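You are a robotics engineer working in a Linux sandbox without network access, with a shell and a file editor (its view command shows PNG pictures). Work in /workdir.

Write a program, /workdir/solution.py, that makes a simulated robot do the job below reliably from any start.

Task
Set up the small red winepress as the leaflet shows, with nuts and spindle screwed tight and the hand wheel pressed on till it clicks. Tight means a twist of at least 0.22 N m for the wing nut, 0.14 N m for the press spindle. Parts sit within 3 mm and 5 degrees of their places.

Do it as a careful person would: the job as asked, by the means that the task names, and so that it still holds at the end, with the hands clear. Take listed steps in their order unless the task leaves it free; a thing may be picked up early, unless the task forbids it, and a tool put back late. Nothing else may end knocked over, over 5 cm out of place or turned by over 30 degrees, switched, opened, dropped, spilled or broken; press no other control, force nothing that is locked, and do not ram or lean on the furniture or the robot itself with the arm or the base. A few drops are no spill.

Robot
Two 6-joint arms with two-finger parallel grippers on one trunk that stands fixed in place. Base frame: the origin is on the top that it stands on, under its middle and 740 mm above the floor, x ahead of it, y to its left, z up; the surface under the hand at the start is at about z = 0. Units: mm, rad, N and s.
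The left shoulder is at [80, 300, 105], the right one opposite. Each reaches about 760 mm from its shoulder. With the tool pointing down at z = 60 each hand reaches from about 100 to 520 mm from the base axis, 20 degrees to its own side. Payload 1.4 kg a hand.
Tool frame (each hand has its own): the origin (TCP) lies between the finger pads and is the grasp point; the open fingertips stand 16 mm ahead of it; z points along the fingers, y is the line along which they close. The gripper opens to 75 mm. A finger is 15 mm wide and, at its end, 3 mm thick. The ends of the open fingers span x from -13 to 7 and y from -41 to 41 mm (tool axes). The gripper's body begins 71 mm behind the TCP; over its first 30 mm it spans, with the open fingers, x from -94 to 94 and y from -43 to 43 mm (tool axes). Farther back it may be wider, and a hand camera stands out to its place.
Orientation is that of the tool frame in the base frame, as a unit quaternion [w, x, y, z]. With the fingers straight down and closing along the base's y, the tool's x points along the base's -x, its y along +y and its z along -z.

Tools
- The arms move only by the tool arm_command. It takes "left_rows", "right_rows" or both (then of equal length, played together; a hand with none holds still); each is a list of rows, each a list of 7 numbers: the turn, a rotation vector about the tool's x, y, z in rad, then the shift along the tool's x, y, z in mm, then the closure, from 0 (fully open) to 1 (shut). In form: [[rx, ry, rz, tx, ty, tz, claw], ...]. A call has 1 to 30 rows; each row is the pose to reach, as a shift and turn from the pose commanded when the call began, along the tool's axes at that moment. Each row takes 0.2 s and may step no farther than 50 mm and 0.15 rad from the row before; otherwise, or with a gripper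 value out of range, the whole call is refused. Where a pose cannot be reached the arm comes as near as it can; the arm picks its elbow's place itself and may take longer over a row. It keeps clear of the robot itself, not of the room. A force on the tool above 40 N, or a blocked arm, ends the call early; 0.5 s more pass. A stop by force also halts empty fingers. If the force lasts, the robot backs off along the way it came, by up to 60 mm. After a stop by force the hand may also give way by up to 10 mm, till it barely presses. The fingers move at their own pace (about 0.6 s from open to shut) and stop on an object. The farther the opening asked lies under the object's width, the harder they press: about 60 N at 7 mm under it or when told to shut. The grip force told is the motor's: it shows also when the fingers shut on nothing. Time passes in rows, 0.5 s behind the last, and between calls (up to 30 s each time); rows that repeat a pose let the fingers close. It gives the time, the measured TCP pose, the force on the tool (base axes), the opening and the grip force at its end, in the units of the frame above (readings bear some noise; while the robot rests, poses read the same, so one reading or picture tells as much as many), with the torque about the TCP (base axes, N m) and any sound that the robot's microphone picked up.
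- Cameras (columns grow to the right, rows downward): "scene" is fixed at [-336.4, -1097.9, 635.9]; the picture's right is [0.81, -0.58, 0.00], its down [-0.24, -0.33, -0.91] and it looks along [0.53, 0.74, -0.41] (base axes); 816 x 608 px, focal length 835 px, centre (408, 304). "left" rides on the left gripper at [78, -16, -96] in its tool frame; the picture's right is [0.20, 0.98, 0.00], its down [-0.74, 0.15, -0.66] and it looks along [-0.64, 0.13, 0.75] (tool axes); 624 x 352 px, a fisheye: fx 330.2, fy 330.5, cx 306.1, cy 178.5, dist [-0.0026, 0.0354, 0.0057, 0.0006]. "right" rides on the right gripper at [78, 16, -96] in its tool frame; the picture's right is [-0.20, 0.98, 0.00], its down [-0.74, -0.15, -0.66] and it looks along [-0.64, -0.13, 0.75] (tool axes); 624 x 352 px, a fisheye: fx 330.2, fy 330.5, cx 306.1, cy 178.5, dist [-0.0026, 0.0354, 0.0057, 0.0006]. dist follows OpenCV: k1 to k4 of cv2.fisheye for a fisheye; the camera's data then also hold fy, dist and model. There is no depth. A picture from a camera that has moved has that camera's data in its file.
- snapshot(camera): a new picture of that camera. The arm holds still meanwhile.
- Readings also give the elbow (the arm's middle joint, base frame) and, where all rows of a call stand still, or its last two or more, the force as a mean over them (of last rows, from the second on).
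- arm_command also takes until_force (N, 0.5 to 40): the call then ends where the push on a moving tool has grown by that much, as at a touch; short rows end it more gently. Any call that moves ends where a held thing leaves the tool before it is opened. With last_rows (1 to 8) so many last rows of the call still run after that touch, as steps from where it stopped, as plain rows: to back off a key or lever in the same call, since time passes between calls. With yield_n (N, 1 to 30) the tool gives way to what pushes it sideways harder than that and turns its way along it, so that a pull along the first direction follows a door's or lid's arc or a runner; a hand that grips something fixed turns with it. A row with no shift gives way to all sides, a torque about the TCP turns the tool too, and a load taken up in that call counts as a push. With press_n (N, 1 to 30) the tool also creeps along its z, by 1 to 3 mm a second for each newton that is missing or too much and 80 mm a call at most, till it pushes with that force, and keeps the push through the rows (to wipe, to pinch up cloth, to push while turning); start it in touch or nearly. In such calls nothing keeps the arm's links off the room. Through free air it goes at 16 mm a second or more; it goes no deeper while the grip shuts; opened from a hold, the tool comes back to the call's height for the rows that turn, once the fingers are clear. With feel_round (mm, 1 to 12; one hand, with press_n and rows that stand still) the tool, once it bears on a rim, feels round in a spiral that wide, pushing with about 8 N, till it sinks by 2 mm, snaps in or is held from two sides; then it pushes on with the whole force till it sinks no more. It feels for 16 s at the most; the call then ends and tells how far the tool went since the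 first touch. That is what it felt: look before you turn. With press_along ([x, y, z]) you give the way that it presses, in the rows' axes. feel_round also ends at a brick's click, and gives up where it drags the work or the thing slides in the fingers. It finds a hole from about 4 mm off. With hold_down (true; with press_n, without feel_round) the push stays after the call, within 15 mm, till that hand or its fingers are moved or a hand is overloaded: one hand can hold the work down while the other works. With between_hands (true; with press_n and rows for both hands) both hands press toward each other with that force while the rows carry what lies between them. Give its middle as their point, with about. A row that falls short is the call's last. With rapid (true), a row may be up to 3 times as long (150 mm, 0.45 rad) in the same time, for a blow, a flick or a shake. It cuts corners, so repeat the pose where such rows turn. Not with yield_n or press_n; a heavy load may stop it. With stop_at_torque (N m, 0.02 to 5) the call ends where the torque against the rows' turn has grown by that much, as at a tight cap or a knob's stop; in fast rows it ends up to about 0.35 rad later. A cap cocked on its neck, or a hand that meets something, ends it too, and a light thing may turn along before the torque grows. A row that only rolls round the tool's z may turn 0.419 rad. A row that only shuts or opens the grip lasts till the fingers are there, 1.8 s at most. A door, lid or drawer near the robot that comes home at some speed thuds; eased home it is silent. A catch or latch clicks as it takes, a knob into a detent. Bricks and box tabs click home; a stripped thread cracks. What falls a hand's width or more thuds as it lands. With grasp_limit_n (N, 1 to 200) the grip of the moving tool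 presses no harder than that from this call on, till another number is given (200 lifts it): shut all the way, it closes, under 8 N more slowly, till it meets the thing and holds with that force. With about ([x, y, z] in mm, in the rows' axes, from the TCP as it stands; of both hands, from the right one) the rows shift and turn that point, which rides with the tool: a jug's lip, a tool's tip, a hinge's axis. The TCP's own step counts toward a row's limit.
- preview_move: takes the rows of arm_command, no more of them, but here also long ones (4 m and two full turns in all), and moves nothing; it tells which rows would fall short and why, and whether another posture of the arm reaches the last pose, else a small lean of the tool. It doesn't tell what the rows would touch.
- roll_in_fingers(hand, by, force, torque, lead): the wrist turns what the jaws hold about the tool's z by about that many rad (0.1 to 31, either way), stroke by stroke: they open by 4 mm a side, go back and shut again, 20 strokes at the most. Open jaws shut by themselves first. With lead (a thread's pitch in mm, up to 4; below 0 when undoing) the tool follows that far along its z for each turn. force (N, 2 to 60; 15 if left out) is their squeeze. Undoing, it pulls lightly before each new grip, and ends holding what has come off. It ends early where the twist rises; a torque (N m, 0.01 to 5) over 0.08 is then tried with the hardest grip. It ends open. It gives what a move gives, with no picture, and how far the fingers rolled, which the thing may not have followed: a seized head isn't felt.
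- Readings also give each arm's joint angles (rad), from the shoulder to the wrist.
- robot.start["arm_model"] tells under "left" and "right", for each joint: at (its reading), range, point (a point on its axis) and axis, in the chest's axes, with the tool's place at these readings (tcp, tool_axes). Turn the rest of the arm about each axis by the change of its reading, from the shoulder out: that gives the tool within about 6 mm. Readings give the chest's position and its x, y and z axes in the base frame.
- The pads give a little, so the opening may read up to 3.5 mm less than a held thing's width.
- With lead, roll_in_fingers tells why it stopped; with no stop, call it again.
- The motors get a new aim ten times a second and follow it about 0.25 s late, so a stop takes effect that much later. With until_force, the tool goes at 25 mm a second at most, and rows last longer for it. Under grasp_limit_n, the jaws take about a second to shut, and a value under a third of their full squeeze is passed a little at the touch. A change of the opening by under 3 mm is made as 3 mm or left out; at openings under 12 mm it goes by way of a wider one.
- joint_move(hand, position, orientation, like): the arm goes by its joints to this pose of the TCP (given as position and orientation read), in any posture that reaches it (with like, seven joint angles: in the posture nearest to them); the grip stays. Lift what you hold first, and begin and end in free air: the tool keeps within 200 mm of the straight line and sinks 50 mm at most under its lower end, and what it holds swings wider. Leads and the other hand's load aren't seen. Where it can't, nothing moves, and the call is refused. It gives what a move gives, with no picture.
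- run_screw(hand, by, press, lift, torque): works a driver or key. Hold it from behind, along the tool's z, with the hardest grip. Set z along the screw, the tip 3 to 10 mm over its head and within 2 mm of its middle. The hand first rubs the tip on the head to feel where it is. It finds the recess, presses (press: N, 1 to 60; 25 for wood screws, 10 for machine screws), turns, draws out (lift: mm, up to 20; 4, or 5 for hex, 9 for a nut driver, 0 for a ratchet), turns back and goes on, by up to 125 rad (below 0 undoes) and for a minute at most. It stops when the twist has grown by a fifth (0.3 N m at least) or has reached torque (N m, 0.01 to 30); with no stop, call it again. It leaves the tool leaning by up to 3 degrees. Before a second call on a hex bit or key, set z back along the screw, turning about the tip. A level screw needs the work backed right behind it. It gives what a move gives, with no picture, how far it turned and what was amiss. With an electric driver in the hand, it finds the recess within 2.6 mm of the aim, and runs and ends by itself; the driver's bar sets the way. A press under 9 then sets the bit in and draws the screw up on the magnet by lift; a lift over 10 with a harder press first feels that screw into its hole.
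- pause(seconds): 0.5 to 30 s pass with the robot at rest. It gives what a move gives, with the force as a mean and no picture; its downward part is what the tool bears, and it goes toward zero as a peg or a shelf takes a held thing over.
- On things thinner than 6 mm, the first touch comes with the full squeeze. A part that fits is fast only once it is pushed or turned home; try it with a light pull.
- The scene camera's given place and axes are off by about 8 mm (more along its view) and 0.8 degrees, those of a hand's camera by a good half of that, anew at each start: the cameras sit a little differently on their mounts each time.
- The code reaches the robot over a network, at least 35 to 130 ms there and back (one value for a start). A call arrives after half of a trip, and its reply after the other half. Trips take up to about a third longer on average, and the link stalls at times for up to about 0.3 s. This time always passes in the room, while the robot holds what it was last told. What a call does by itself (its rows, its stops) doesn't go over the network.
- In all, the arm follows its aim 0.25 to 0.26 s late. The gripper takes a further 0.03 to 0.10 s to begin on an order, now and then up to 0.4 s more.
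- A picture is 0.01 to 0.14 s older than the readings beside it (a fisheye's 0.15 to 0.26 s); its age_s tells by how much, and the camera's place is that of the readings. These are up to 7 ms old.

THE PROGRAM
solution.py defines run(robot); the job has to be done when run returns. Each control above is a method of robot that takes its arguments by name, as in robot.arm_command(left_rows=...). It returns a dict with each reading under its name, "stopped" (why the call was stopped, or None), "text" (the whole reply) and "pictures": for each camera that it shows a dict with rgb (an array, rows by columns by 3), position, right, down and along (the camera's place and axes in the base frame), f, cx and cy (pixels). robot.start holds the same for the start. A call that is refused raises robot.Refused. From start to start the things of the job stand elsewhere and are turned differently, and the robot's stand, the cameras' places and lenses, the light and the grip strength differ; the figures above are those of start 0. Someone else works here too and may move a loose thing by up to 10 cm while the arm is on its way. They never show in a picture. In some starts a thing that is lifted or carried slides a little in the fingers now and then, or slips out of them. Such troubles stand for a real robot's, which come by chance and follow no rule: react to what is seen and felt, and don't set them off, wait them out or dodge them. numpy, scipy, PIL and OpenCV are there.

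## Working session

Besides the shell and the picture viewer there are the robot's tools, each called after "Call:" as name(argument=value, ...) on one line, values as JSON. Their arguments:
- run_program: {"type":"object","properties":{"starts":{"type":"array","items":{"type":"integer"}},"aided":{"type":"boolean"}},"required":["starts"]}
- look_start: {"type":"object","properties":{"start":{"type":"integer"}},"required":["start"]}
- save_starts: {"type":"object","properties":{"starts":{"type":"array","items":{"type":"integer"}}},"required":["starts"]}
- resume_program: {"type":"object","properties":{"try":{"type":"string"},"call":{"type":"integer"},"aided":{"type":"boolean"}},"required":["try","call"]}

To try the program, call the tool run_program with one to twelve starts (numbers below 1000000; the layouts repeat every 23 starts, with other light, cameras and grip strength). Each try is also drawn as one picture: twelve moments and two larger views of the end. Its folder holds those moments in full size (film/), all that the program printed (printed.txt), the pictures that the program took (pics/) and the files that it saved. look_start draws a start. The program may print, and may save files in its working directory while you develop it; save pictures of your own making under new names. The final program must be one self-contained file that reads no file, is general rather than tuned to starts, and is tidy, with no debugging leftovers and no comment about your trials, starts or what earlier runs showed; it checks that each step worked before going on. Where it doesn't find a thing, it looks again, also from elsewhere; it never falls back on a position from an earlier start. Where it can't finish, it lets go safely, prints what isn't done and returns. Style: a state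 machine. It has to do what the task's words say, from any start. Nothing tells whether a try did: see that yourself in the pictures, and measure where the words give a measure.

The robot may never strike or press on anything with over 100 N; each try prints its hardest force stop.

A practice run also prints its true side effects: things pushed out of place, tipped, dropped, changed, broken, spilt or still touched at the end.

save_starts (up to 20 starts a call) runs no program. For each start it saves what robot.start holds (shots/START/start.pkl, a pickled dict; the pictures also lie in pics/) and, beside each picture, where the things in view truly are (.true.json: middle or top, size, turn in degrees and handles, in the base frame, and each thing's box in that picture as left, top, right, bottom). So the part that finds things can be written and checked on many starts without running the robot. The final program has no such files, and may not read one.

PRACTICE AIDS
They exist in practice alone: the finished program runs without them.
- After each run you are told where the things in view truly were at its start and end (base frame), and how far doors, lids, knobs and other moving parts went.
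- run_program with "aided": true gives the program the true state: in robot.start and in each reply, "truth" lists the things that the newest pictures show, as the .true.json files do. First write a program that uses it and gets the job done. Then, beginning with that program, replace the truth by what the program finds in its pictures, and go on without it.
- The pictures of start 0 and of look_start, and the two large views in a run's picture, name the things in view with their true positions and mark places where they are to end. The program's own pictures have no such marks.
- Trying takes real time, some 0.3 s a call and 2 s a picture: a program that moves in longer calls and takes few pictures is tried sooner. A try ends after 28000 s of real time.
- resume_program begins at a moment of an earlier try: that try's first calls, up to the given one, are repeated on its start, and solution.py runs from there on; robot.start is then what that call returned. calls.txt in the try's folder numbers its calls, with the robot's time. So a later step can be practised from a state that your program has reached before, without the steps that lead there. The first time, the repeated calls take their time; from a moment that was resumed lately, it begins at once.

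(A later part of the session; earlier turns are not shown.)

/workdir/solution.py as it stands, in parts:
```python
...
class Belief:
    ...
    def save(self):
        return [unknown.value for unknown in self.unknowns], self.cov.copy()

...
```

Call:
run_program(starts=[160,161,162,163,164,165,166,167,168,169])

```text
start 160: the program ran to its end; ended at 3030 s after 1173 calls; force stops 0; side effects: none; picture: runs/029_start160/film.png
truly, at the start (base frame, mm): juice beaker middle [311.0, -428.0, 20.0], turned 78.0 degrees; stave ring middle [462.0, 195.0, 11.0], turned 40.0 degrees; oak stave middle [257.0, 318.0, 51.0], turned -88.0 degrees; oak stave middle [259.0, 275.0, 51.0], turned -88.0 degrees; oak stave middle [260.0, 232.0, 51.0], turned -88.0 degrees; oak stave middle [262.0, 189.0, 51.0], turned -88.0 degrees; oak stave middle [315.0, 320.0, 51.0], turned -88.0 degrees; oak stave middle [317.0, 277.0, 51.0], turned -88.0 degrees; oak stave middle [318.0, 234.0, 51.0], turned -88.0 degrees; oak stave middle [320.0, 191.0, 51.0], turned -88.0 degrees; basket hoop middle [611.0, 366.0, 9.0], turned -100.0 degrees; pomace parcel middle [335.0, -322.0, 18.0], turned 101.0 degrees; oak plunger middle [539.0, -503.0, 33.0], turned -25.0 degrees; press yoke middle [138.0, 97.0, 7.0], turned -127.0 degrees; wing nut middle [468.0, -224.0, 9.0], turned 89.0 degrees; wing nut middle [187.0, -266.0, 9.0], turned 132.0 degrees
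truly, at the end (base frame, mm): juice beaker middle [263.0, -200.0, 27.0], turned 155.0 degrees; stave ring middle [353.0, -110.0, 67.0], turned -46.0 degrees; oak stave middle [386.0, -144.0, 101.0], turned 134.0 degrees; oak stave middle [319.0, -143.0, 101.0], turned -136.0 degrees; oak stave middle [320.0, -76.0, 101.0], turned -46.0 degrees; oak stave middle [387.0, -78.0, 101.0], turned -136.0 degrees; oak stave middle [306.0, -109.0, 101.0], turned 179.0 degrees; oak stave middle [354.0, -63.0, 101.0], turned -91.0 degrees; basket hoop middle [353.0, -110.0, 141.0], turned 179.0 degrees; pomace parcel middle [353.0, -111.0, 79.0], turned 179.0 degrees; oak plunger middle [353.0, -109.0, 130.0], turned 29.0 degrees; press yoke middle [352.0, -110.0, 173.0], turned -90.0 degrees; wing nut middle [353.0, -200.0, 191.0], turned 73.0 degrees; wing nut middle [353.0, -20.0, 191.0], turned 37.0 degrees; press spindle middle [352.0, -110.0, 203.0], turned -174.0 degrees; hand wheel middle [352.0, -110.0, 237.0], turned -92.0 degrees
INSERT: the spindle doesn't go into its seat
INSERT: the spindle doesn't go into its seat
SET_DOWN: there is no place to lay the spindle down
The winepress is set up.

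start 161: the program ran to its end; ended at 2454 s after 989 calls; force stops 0; side effects: none; picture: runs/029_start161/film.png
truly, at the start (base frame, mm): juice beaker middle [502.0, -65.0, 20.0], turned -106.0 degrees; stave ring middle [523.0, 207.0, 11.0], turned -166.0 degrees; oak stave middle [295.0, 288.0, 51.0], turned -77.0 degrees; oak stave middle [305.0, 247.0, 51.0], turned -77.0 degrees; oak stave middle [315.0, 205.0, 51.0], turned -77.0 degrees; oak stave middle [324.0, 163.0, 51.0], turned -77.0 degrees; oak stave middle [352.0, 301.0, 51.0], turned -77.0 degrees; oak stave middle [362.0, 260.0, 51.0], turned -77.0 degrees; oak stave middle [371.0, 218.0, 51.0], turned -77.0 degrees; oak stave middle [381.0, 176.0, 51.0], turned -77.0 degrees; basket hoop middle [518.0, 374.0, 9.0], turned -144.0 degrees; pomace parcel middle [224.0, -451.0, 18.0], turned 164.0 degrees; oak plunger middle [394.0, -291.0, 33.0], turned -97.0 degrees; press yoke middle [390.0, 43.0, 7.0], turned -171.0 degrees; wing nut middle [475.0, -278.0, 9.0], turned -94.0 degrees; press spindle middle [287.0, -373.0, 12.0], turned 109.0 degrees
truly, at the end (base frame, mm): juice beaker middle [264.0, -198.0, 27.0], turned -71.0 degrees; stave ring middle [353.0, -110.0, 67.0], turned 90.0 degrees; oak stave middle [319.0, -143.0, 101.0], turned -136.0 degrees; oak stave middle [320.0, -76.0, 101.0], turned -45.0 degrees; oak stave middle [353.0, -157.0, 101.0], turned -90.0 degrees; oak stave middle [400.0, -110.0, 101.0], turned 0.0 degrees; oak stave middle [386.0, -77.0, 101.0], turned -135.0 degrees; oak stave middle [305.0, -109.0, 101.0], turned 180.0 degrees; oak stave middle [353.0, -63.0, 101.0], turned -90.0 degrees; oak stave middle [386.0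, -143.0, 101.0], turned -45.0 degrees; basket hoop middle [352.0, -109.0, 141.0], turned 135.0 degrees; pomace parcel middle [354.0, -109.0, 79.0], turned -114.0 degrees; oak plunger middle [353.0, -109.0, 130.0], turned -67.0 degrees; press yoke middle [353.0, -109.0, 173.0], turned 90.0 degrees; wing nut middle [353.0, -20.0, 191.0], turned 35.0 degrees; wing nut middle [353.0, -200.0, 191.0], turned 47.0 degrees
FETCH: the right arm is held back
The winepress is set up.

start 162: the program ran to its end; ended at 1626 s after 659 calls; force stops 0; side effects: none; picture: runs/029_start162/film.png
truly, at the start (base frame, mm): juice beaker middle [139.0, 94.0, 20.0], turned 93.0 degrees; stave ring middle [488.0, 545.0, 11.0], turned -90.0 degrees; oak stave middle [320.0, 591.0, 51.0], turned -109.0 degrees; oak stave middle [305.0, 550.0, 51.0], turned -109.0 degrees; oak stave middle [291.0, 510.0, 51.0], turned -109.0 degrees; oak stave middle [277.0, 469.0, 51.0], turned -109.0 degrees; oak stave middle [374.0, 572.0, 51.0], turned -109.0 degrees; oak stave middle [360.0, 531.0, 51.0], turned -109.0 degrees; oak stave middle [346.0, 491.0, 51.0], turned -109.0 degrees; oak stave middle [332.0, 450.0, 51.0], turned -109.0 degrees; basket hoop middle [539.0, 709.0, 9.0], turned -86.0 degrees; pomace parcel middle [284.0, -93.0, 18.0], turned 60.0 degrees; oak plunger middle [525.0, -130.0, 33.0], turned -93.0 degrees; press yoke middle [120.0, 477.0, 7.0], turned -154.0 degrees; wing nut middle [285.0, 47.0, 9.0], turned -89.0 degrees; wing nut middle [594.0, -29.0, 9.0], turned 130.0 degrees
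truly, at the end (base frame, mm): juice beaker middle [264.0, 150.0, 27.0], turned 17.0 degrees; stave ring middle [353.0, 240.0, 67.0], turned 135.0 degrees; oak stave middle [353.0, 193.0, 101.0], turned -90.0 degrees; oak stave middle [319.0, 207.0, 101.0], turned -135.0 degrees; oak stave middle [400.0, 240.0, 101.0], turned 180.0 degrees; oak stave middle [386.0, 207.0, 101.0], turned -45.0 degrees; oak stave middle [352.0, 287.0, 101.0], turned -90.0 degrees; oak stave middle [386.0, 273.0, 101.0], turned -135.0 degrees; oak stave middle [305.0, 240.0, 101.0], turned 180.0 degrees; oak stave middle [319.0, 273.0, 101.0], turned -46.0 degrees; basket hoop middle [352.0, 239.0, 141.0], turned -135.0 degrees; pomace parcel middle [354.0, 239.0, 79.0], turned 113.0 degrees; oak plunger middle [354.0, 240.0, 130.0], turned -12.0 degrees; press yoke middle [352.0, 241.0, 173.0], turned -90.0 degrees; wing nut middle [353.0, 150.0, 191.0], turned 145.0 degrees; wing nut middle [594.0, -29.0, 9.0], turned 130.0 degrees
CHECK: the beaker is 2.1 mm beside its seat, -0.1 mm above it and leans by 0 degrees
SEARCH: the right arm stopped short: stopped in row 8 (right hand): the arm was blocked; the commanded pose is now the measured one
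SEARCH: the right arm stopped short: stopped in row 7 (right hand): the arm was blocked (hand on something outside); the commanded pose is now the measured one
SEARCH: the right arm is held back
SEARCH: the right arm is held back
SEARCH: the right arm is held back
SEARCH: the right arm is held back
SEARCH: the right arm is held back
SEARCH: the right arm is held back
Not done: nut, spindle, wheel.

start 163: the program ran to its end; ended at 2606 s after 1055 calls; force stops 0; side effects: none; picture: runs/029_start163/film.png
truly, at the start (base frame, mm): juice beaker middle [490.0, 313.0, 20.0], turned -6.0 degrees; stave ring middle [395.0, 537.0, 11.0], turned -90.0 degrees; oak stave middle [214.0, 676.0, 51.0], turned -93.0 degrees; oak stave middle [211.0, 633.0, 51.0], turned -93.0 degrees; oak stave middle [209.0, 590.0, 51.0], turned -93.0 degrees; oak stave middle [207.0, 547.0, 51.0], turned -93.0 degrees; oak stave middle [272.0, 673.0, 51.0], turned -93.0 degrees; oak stave middle [269.0, 630.0, 51.0], turned -93.0 degrees; oak stave middle [267.0, 587.0, 51.0], turned -93.0 degrees; oak stave middle [265.0, 544.0, 51.0], turned -93.0 degrees; basket hoop middle [632.0, 621.0, 9.0], turned 3.0 degrees; pomace parcel middle [579.0, -34.0, 18.0], turned 17.0 degrees; oak plunger middle [493.0, 121.0, 33.0], turned 167.0 degrees; press yoke middle [354.0, 420.0, 7.0], turned 16.0 degrees; wing nut middle [478.0, -177.0, 9.0], turned -36.0 degrees; wing nut middle [258.0, 33.0, 9.0], turned -124.0 degrees
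truly, at the end (base frame, mm): juice beaker middle [264.0, 150.0, 27.0], turned 113.0 degrees; stave ring middle [353.0, 240.0, 67.0], turned 135.0 degrees; oak stave middle [353.0, 287.0, 101.0], turned -90.0 degrees; oak stave middle [353.0, 193.0, 101.0], turned -90.0 degrees; oak stave middle [320.0, 207.0, 101.0], turned -135.0 degrees; oak stave middle [386.0, 207.0, 101.0], turned -45.0 degrees; oak stave middle [306.0, 240.0, 101.0], turned 180.0 degrees; oak stave middle [320.0, 273.0, 101.0], turned -45.0 degrees; basket hoop middle [352.0, 240.0, 141.0], turned -45.0 degrees; pomace parcel middle [356.0, 240.0, 79.0], turned 33.0 degrees; oak plunger middle [353.0, 239.0, 130.0], turned 160.0 degrees; press yoke middle [353.0, 241.0, 173.0], turned -91.0 degrees; wing nut middle [353.0, 330.0, 191.0], turned 61.0 degrees; wing nut middle [353.0, 150.0, 191.0], turned 144.0 degrees; press spindle middle [353.0, 241.0, 203.0], turned 149.0 degrees; hand wheel middle [353.0, 241.0, 237.0], turned 85.0 degrees
INSERT: the left arm stopped short: stopped in row 11 (left hand): the held thing left the tool; the commanded pose is now the measured one
The winepress is set up.

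start 164: the program ran to its end; ended at 2924 s after 1122 calls; force stops 0; side effects: none; picture: runs/029_start164/film.png
truly, at the start (base frame, mm): juice beaker middle [212.0, -437.0, 20.0], turned 162.0 degrees; stave ring middle [484.0, 189.0, 11.0], turned -92.0 degrees; oak stave middle [173.0, 276.0, 51.0], turned -64.0 degrees; oak stave middle [192.0, 238.0, 51.0], turned -64.0 degrees; oak stave middle [211.0, 199.0, 51.0], turned -64.0 degrees; oak stave middle [230.0, 161.0, 51.0], turned -64.0 degrees; oak stave middle [225.0, 302.0, 51.0], turned -64.0 degrees; oak stave middle [244.0, 264.0, 51.0], turned -64.0 degrees; oak stave middle [263.0, 225.0, 51.0], turned -64.0 degrees; oak stave middle [282.0, 187.0, 51.0], turned -64.0 degrees; basket hoop middle [595.0, 333.0, 9.0], turned 173.0 degrees; pomace parcel middle [463.0, -506.0, 18.0], turned 13.0 degrees; oak plunger middle [315.0, -295.0, 33.0], turned 72.0 degrees; press yoke middle [325.0, 79.0, 7.0], turned 6.0 degrees; wing nut middle [561.0, -387.0, 9.0], turned -168.0 degrees; wing nut middle [488.0, -420.0, 9.0], turned -122.0 degrees
truly, at the end (base frame, mm): juice beaker middle [213.0, -200.0, 27.0], turned 24.0 degrees; stave ring middle [303.0, -110.0, 67.0], turned -135.0 degrees; oak stave middle [303.0, -63.0, 101.0], turned -90.0 degrees; oak stave middle [256.0, -110.0, 101.0], turned 180.0 degrees; oak stave middle [336.0, -144.0, 101.0], turned -45.0 degrees; oak stave middle [270.0, -77.0, 101.0], turned -45.0 degrees; oak stave middle [269.0, -143.0, 101.0], turned -135.0 degrees; oak stave middle [303.0, -157.0, 101.0], turned -90.0 degrees; oak stave middle [350.0, -111.0, 101.0], turned 0.0 degrees; basket hoop middle [302.0, -109.0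, 141.0], turned 135.0 degrees; pomace parcel middle [302.0, -109.0, 79.0], turned 84.0 degrees; oak plunger middle [303.0, -110.0, 130.0], turned 153.0 degrees; press yoke middle [303.0, -111.0, 173.0], turned 90.0 degrees; wing nut middle [303.0, -20.0, 191.0], turned 12.0 degrees; wing nut middle [303.0, -200.0, 191.0], turned 131.0 degrees; press spindle middle [303.0, -111.0, 203.0], turned 136.0 degrees
INSERT: the right arm stopped short: stopped in row 8 (right hand): the held thing left the tool; the commanded pose is now the measured one
INSERT: the left arm is held back
INSERT: the left arm is held back
FETCH: the left arm is held back
INSERT: the right arm stopped short: stopped in row 5 (right hand): the held thing left the tool; the commanded pose is now the measured one
INSERT: the left arm stopped short: stopped in row 7 (left hand): the held thing left the tool; the commanded pose is now the measured one
INSERT: the right arm stopped short: stopped in row 13 (right hand): the held thing left the tool; the commanded pose is now the measured one
SEARCH: the right arm stopped short: stopped in row 12 (right hand): the arm was blocked; the commanded pose is now the measured one
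The winepress is set up.

start 165: the program ran to its end; ended at 2672 s after 1074 calls; force stops 0; side effects: none; picture: runs/029_start165/film.png
truly, at the start (base frame, mm): juice beaker middle [208.0, -297.0, 20.0], turned -111.0 degrees; stave ring middle [434.0, 180.0, 11.0], turned -93.0 degrees; oak stave middle [255.0, 305.0, 51.0], turned -86.0 degrees; oak stave middle [258.0, 262.0, 51.0], turned -86.0 degrees; oak stave middle [261.0, 219.0, 51.0], turned -86.0 degrees; oak stave middle [264.0, 176.0, 51.0], turned -86.0 degrees; oak stave middle [313.0, 309.0, 51.0], turned -86.0 degrees; oak stave middle [316.0, 266.0, 51.0], turned -86.0 degrees; oak stave middle [319.0, 223.0, 51.0], turned -86.0 degrees; oak stave middle [322.0, 180.0, 51.0], turned -86.0 degrees; basket hoop middle [475.0, 326.0, 9.0], turned -102.0 degrees; pomace parcel middle [561.0, -417.0, 18.0], turned -44.0 degrees; oak plunger middle [451.0, -490.0, 33.0], turned -145.0 degrees; press yoke middle [331.0, 70.0, 7.0], turned -177.0 degrees; wing nut middle [449.0, -214.0, 9.0], turned 142.0 degrees; wing nut middle [435.0, -152.0, 9.0], turned 65.0 degrees
truly, at the end (base frame, mm): juice beaker middle [213.0, -201.0, 27.0], turned -124.0 degrees; stave ring middle [303.0, -110.0, 67.0], turned 179.0 degrees; oak stave middle [256.0, -109.0, 101.0], turned 179.0 degrees; oak stave middle [303.0, -63.0, 101.0], turned -91.0 degrees; oak stave middle [270.0, -76.0, 101.0], turned 134.0 degrees; oak stave middle [337.0, -77.0, 101.0], turned -136.0 degrees; oak stave middle [269.0, -143.0, 101.0], turned -136.0 degrees; oak stave middle [303.0, -157.0, 101.0], turned -91.0 degrees; oak stave middle [337.0, -144.0, 101.0], turned 134.0 degrees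; oak stave middle [350.0, -110.0, 101.0], turned -1.0 degrees; basket hoop middle [303.0, -110.0, 141.0], turned -136.0 degrees; oak plunger middle [304.0, -109.0, 130.0], turned -66.0 degrees; press yoke middle [303.0, -111.0, 173.0], turned -90.0 degrees; wing nut middle [303.0, -200.0, 191.0], turned 79.0 degrees; wing nut middle [303.0, -20.0, 191.0], turned 13.0 degrees; press spindle middle [303.0, -111.0, 203.0], turned 137.0 degrees
INSERT: the left arm stopped short: stopped in row 4 (left hand): the held thing left the tool; the commanded pose is now the measured one
INSERT: the left arm stopped short: stopped in row 11 (left hand): the held thing left the tool; the commanded pose is now the measured one
The winepress is set up.

start 166: the program ran to its end; ended at 2240 s after 935 calls; force stops 0; side effects: none; picture: runs/029_start166/film.png
truly, at the start (base frame, mm): juice beaker middle [193.0, -380.0, 20.0], turned 11.0 degrees; stave ring middle [473.0, 86.0, 11.0], turned -88.0 degrees; oak stave middle [201.0, 243.0, 51.0], turned -51.0 degrees; oak stave middle [228.0, 210.0, 51.0], turned -51.0 degrees; oak stave middle [255.0, 177.0, 51.0], turned -51.0 degrees; oak stave middle [282.0, 143.0, 51.0], turned -51.0 degrees; oak stave middle [245.0, 280.0, 51.0], turned -51.0 degrees; oak stave middle [273.0, 247.0, 51.0], turned -51.0 degrees; oak stave middle [300.0, 213.0, 51.0], turned -51.0 degrees; oak stave middle [327.0, 180.0, 51.0], turned -51.0 degrees; basket hoop middle [535.0, 266.0, 9.0], turned -121.0 degrees; pomace parcel middle [222.0, -521.0, 18.0], turned 19.0 degrees; oak plunger middle [387.0, -351.0, 33.0], turned -113.0 degrees; press yoke middle [218.0, -1.0, 7.0], turned 177.0 degrees; wing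 nut middle [462.0, -515.0, 9.0], turned -81.0 degrees; wing nut middle [644.0, -467.0, 9.0], turned -131.0 degrees
truly, at the end (base frame, mm): juice beaker middle [264.0, -249.0, 27.0], turned -128.0 degrees; stave ring middle [353.0, -160.0, 67.0], turned -90.0 degrees; oak stave middle [353.0, -207.0, 101.0], turned -90.0 degrees; oak stave middle [386.0, -194.0, 101.0], turned -45.0 degrees; oak stave middle [400.0, -161.0, 101.0], turned -1.0 degrees; oak stave middle [386.0, -127.0, 101.0], turned -136.0 degrees; oak stave middle [319.0, -193.0, 101.0], turned -135.0 degrees; oak stave middle [306.0, -160.0, 101.0], turned 0.0 degrees; oak stave middle [320.0, -127.0, 101.0], turned -46.0 degrees; oak stave middle [353.0, -113.0, 101.0], turned -91.0 degrees; basket hoop middle [353.0, -159.0, 141.0], turned -180.0 degrees; pomace parcel middle [355.0, -160.0, 79.0], turned 70.0 degrees; oak plunger middle [354.0, -160.0, 130.0], turned -95.0 degrees; press yoke middle [353.0, -161.0, 173.0], turned -90.0 degrees; wing nut middle [353.0, -250.0, 191.0], turned 40.0 degrees; wing nut middle [353.0, -70.0, 191.0], turned 60.0 degrees
The winepress is set up.

start 167: the program ran to its end; ended at 2675 s after 1069 calls; force stops 0; side effects: none; picture: runs/029_start167/film.png
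truly, at the start (base frame, mm): juice beaker middle [478.0, -249.0, 20.0], turned 90.0 degrees; stave ring middle [562.0, 134.0, 11.0], turned -96.0 degrees; oak stave middle [225.0, 268.0, 51.0], turned -91.0 degrees; oak stave middle [225.0, 225.0, 51.0], turned -91.0 degrees; oak stave middle [224.0, 182.0, 51.0], turned -91.0 degrees; oak stave middle [224.0, 139.0, 51.0], turned -91.0 degrees; oak stave middle [283.0, 267.0, 51.0], turned -91.0 degrees; oak stave middle [283.0, 224.0, 51.0], turned -91.0 degrees; oak stave middle [282.0, 181.0, 51.0], turned -91.0 degrees; oak stave middle [282.0, 138.0, 51.0], turned -91.0 degrees; basket hoop middle [410.0, 184.0, 9.0], turned 179.0 degrees; pomace parcel middle [164.0, -254.0, 18.0], turned 5.0 degrees; oak plunger middle [413.0, -365.0, 33.0], turned -80.0 degrees; press yoke middle [313.0, 44.0, 7.0], turned -180.0 degrees; wing nut middle [121.0, -400.0, 9.0], turned -130.0 degrees; wing nut middle [255.0, -535.0, 9.0], turned 85.0 degrees
truly, at the end (base frame, mm): juice beaker middle [264.0, -249.0, 27.0], turned 171.0 degrees; stave ring middle [353.0, -160.0, 67.0], turned -135.0 degrees; oak stave middle [386.0, -194.0, 101.0], turned 135.0 degrees; oak stave middle [319.0, -193.0, 101.0], turned -135.0 degrees; oak stave middle [352.0, -207.0, 101.0], turned -90.0 degrees; oak stave middle [386.0, -127.0, 101.0], turned -136.0 degrees; oak stave middle [305.0, -160.0, 101.0], turned 180.0 degrees; oak stave middle [319.0, -126.0, 101.0], turned -46.0 degrees; oak stave middle [353.0, -113.0, 101.0], turned -91.0 degrees; oak stave middle [400.0, -160.0, 101.0], turned 0.0 degrees; basket hoop middle [353.0, -159.0, 141.0], turned 180.0 degrees; pomace parcel middle [354.0, -159.0, 79.0], turned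 74.0 degrees; oak plunger middle [353.0, -162.0, 130.0], turned -35.0 degrees; press yoke middle [353.0, -159.0, 173.0], turned 90.0 degrees; wing nut middle [353.0, -70.0, 191.0], turned 98.0 degrees; wing nut middle [353.0, -250.0, 191.0], turned 68.0 degrees
The winepress is set up.

start 168: the program ran to its end; ended at 2593 s after 1042 calls; force stops 0; side effects: none; picture: runs/029_start168/film.png
truly, at the start (base frame, mm): juice beaker middle [494.0, -255.0, 20.0], turned 92.0 degrees; stave ring middle [464.0, 178.0, 11.0], turned -12.0 degrees; oak stave middle [263.0, 329.0, 51.0], turned -83.0 degrees; oak stave middle [269.0, 286.0, 51.0], turned -83.0 degrees; oak stave middle [274.0, 244.0, 51.0], turned -83.0 degrees; oak stave middle [279.0, 201.0, 51.0], turned -83.0 degrees; oak stave middle [321.0, 336.0, 51.0], turned -83.0 degrees; oak stave middle [326.0, 293.0, 51.0], turned -83.0 degrees; oak stave middle [331.0, 251.0, 51.0], turned -83.0 degrees; oak stave middle [336.0, 208.0, 51.0], turned -83.0 degrees; basket hoop middle [547.0, 338.0, 9.0], turned 16.0 degrees; pomace parcel middle [154.0, -357.0, 18.0], turned 164.0 degrees; oak plunger middle [487.0, -366.0, 33.0], turned -22.0 degrees; press yoke middle [394.0, 37.0, 7.0], turned 175.0 degrees; wing nut middle [598.0, -381.0, 9.0], turned 128.0 degrees; wing nut middle [500.0, -97.0, 9.0], turned 10.0 degrees
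truly, at the end (base frame, mm): juice beaker middle [264.0, -198.0, 27.0], turned 141.0 degrees; stave ring middle [353.0, -110.0, 67.0], turned -136.0 degrees; oak stave middle [386.0, -144.0, 101.0], turned 134.0 degrees; oak stave middle [320.0, -76.0, 101.0], turned -46.0 degrees; oak stave middle [306.0, -109.0, 101.0], turned 180.0 degrees; oak stave middle [400.0, -110.0, 101.0], turned -1.0 degrees; oak stave middle [387.0, -77.0, 101.0], turned -136.0 degrees; oak stave middle [353.0, -63.0, 101.0], turned -91.0 degrees; oak stave middle [319.0, -143.0, 101.0], turned -136.0 degrees; oak stave middle [352.0, -157.0, 101.0], turned -91.0 degrees; basket hoop middle [352.0, -110.0, 141.0], turned -91.0 degrees; pomace parcel middle [352.0, -108.0, 79.0], turned 13.0 degrees; oak plunger middle [354.0, -110.0, 130.0], turned 19.0 degrees; press yoke middle [353.0, -109.0, 173.0], turned 90.0 degrees; wing nut middle [353.0, -20.0, 191.0], turned 39.0 degrees; wing nut middle [353.0, -200.0, 191.0], turned 113.0 degrees
The winepress is set up.

start 169: the program ran to its end; ended at 2460 s after 1003 calls; force stops 0; side effects: none; picture: runs/029_start169/film.png
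truly, at the start (base frame, mm): juice beaker middle [496.0, -135.0, 20.0], turned -30.0 degrees; stave ring middle [483.0, 177.0, 11.0], turned -84.0 degrees; oak stave middle [307.0, 291.0, 51.0], turned -87.0 degrees; oak stave middle [310.0, 248.0, 51.0], turned -87.0 degrees; oak stave middle [312.0, 205.0, 51.0], turned -87.0 degrees; oak stave middle [315.0, 162.0, 51.0], turned -87.0 degrees; oak stave middle [365.0, 294.0, 51.0], turned -87.0 degrees; oak stave middle [368.0, 252.0, 51.0], turned -87.0 degrees; oak stave middle [370.0, 209.0, 51.0], turned -87.0 degrees; oak stave middle [373.0, 166.0, 51.0], turned -87.0 degrees; basket hoop middle [502.0, 332.0, 9.0], turned -26.0 degrees; pomace parcel middle [477.0, -460.0, 18.0], turned -140.0 degrees; oak plunger middle [581.0, -444.0, 33.0], turned 9.0 degrees; press yoke middle [376.0, 47.0, 7.0], turned -172.0 degrees; wing nut middle [235.0, -348.0, 9.0], turned -49.0 degrees; wing nut middle [316.0, -283.0, 9.0], turned 33.0 degrees
truly, at the end (base frame, mm): juice beaker middle [263.0, -199.0, 27.0], turned 8.0 degrees; stave ring middle [353.0, -110.0, 67.0], turned -180.0 degrees; oak stave middle [319.0, -143.0, 101.0], turned -135.0 degrees; oak stave middle [319.0, -76.0, 101.0], turned -45.0 degrees; oak stave middle [386.0, -76.0, 101.0], turned -135.0 degrees; oak stave middle [306.0, -110.0, 101.0], turned -180.0 degrees; oak stave middle [353.0, -63.0, 101.0], turned -90.0 degrees; oak stave middle [386.0, -143.0, 101.0], turned 135.0 degrees; oak stave middle [400.0, -110.0, 101.0], turned 0.0 degrees; basket hoop middle [352.0, -110.0, 141.0], turned -91.0 degrees; pomace parcel middle [354.0, -111.0, 79.0], turned -83.0 degrees; oak plunger middle [352.0, -109.0, 130.0], turned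 57.0 degrees; press yoke middle [352.0, -110.0, 173.0], turned 90.0 degrees; wing nut middle [353.0, -20.0, 191.0], turned 92.0 degrees; wing nut middle [353.0, -200.0, 191.0], turned 114.0 degrees; hand wheel middle [352.0, -110.0, 237.0], turned 175.0 degrees
CHECK: the beaker is 2.9 mm beside its seat, -0.1 mm above it and leans by 0 degrees
The winepress is set up.
```

```bash
cd /workdir && cmp solution.py v/solution_028.py && echo same; cat > dev/ends.py <<'E'
import sys,glob
from PIL import Image, ImageDraw
batch=sys.argv[1]
ds=sorted(glob.glob(f'runs/{batch}_start*'))
if len(sys.argv)>2: ds=[d for d in ds if d.split('start')[-1] in sys.argv[2:]]
W,H=640,400
n=len(ds); cols=3
out=Image.new('RGB',(cols*W,((n+cols-1)//cols)*H))
for i,d in enumerate(ds):
    im=Image.open(sorted(glob.glob(d+'/film/*.png'))[-1]).convert('RGB')
    ImageDraw.Draw(im).text((4,20),d,fill=(255,255,0))
    out.paste(im,((i%cols)*W,(i//cols)*H))
out.save(f'/tmp/ends_{batch}.png')
E
python3 dev/ends.py 028; python3 dev/ends.py 029; cat runs/029_start162/printed.txt; tail -75 runs/029_start162/calls.txt | cut -c1-170
```

```text
same
CHECK: the beaker is 2.1 mm beside its seat, -0.1 mm above it and leans by 0 degrees
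SEARCH: the right arm stopped short: stopped in row 8 (right hand): the arm was blocked; the commanded pose is now the measured one
SEARCH: the right arm stopped short: stopped in row 7 (right hand): the arm was blocked (hand on something outside); the commanded pose is now the measured one
SEARCH: the right arm is held back
SEARCH: the right arm is held back
SEARCH: the right arm is held back
SEARCH: the right arm is held back
SEARCH: the right arm is held back
SEARCH: the right arm is held back
Not done: nut, spindle, wheel.
585 1477.4 s arm_command
586 1478.4 s arm_command
587 1479.8 s arm_command
588 1484.6 s arm_command
589 1485.6 s arm_command
590 1486.9 s arm_command
591 1490.9 s arm_command
592 1491.0 s snapshot
593 1493.3 s arm_command
594 1495.0 s arm_command
595 1499.6 s arm_command
596 1500.6 s arm_command
597 1501.8 s arm_command
598 1505.8 s arm_command
599 1506.7 s arm_command
600 1508.1 s arm_command
601 1512.8 s arm_command
602 1513.7 s arm_command
603 1515.1 s arm_command
604 1519.1 s arm_command
605 1520.1 s arm_command
606 1521.8 s arm_command
607 1526.8 s arm_command
608 1527.7 s arm_command
609 1528.9 s arm_command
610 1532.9 s arm_command
611 1533.0 s snapshot
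612 1535.3 s arm_command
613 1536.6 s arm_command
614 1538.8 s arm_command
615 1540.0 s arm_command
616 1541.2 s arm_command
617 1542.4 s arm_command
618 1543.3 s arm_command
619 1544.5 s arm_command
620 1545.3 s joint_move
621 1547.1 s arm_command
622 1547.2 s snapshot
623 1557.9 s arm_command
624 1559.0 s arm_command
625 1564.3 s arm_command
626 1564.3 s snapshot
627 1566.6 s arm_command
628 1568.8 s arm_command
629 1570.4 s arm_command
630 1571.2 s joint_move
631 1573.2 s arm_command
632 1575.0 s arm_command
633 1575.8 s joint_move
634 1580.2 s arm_command
635 1581.3 s arm_command
636 1586.8 s arm_command
637 1588.8 s arm_command
638 1589.8 s arm_command
639 1591.7 s arm_command
640 1591.7 s snapshot
641 1594.2 s arm_command
642 1596.0 s arm_command
643 1597.0 s arm_command
644 1599.3 s arm_command
645 1601.2 s arm_command
646 1602.1 s arm_command
647 1603.9 s arm_command
648 1604.0 s snapshot
649 1606.5 s arm_command
650 1608.3 s arm_command
651 1609.3 s arm_command
652 1611.5 s arm_command
653 1613.4 s arm_command
654 1614.4 s arm_command
655 1616.2 s arm_command
656 1616.3 s snapshot
657 1618.8 s arm_command
658 1622.6 s arm_command
659 1626.2 s arm_command
```

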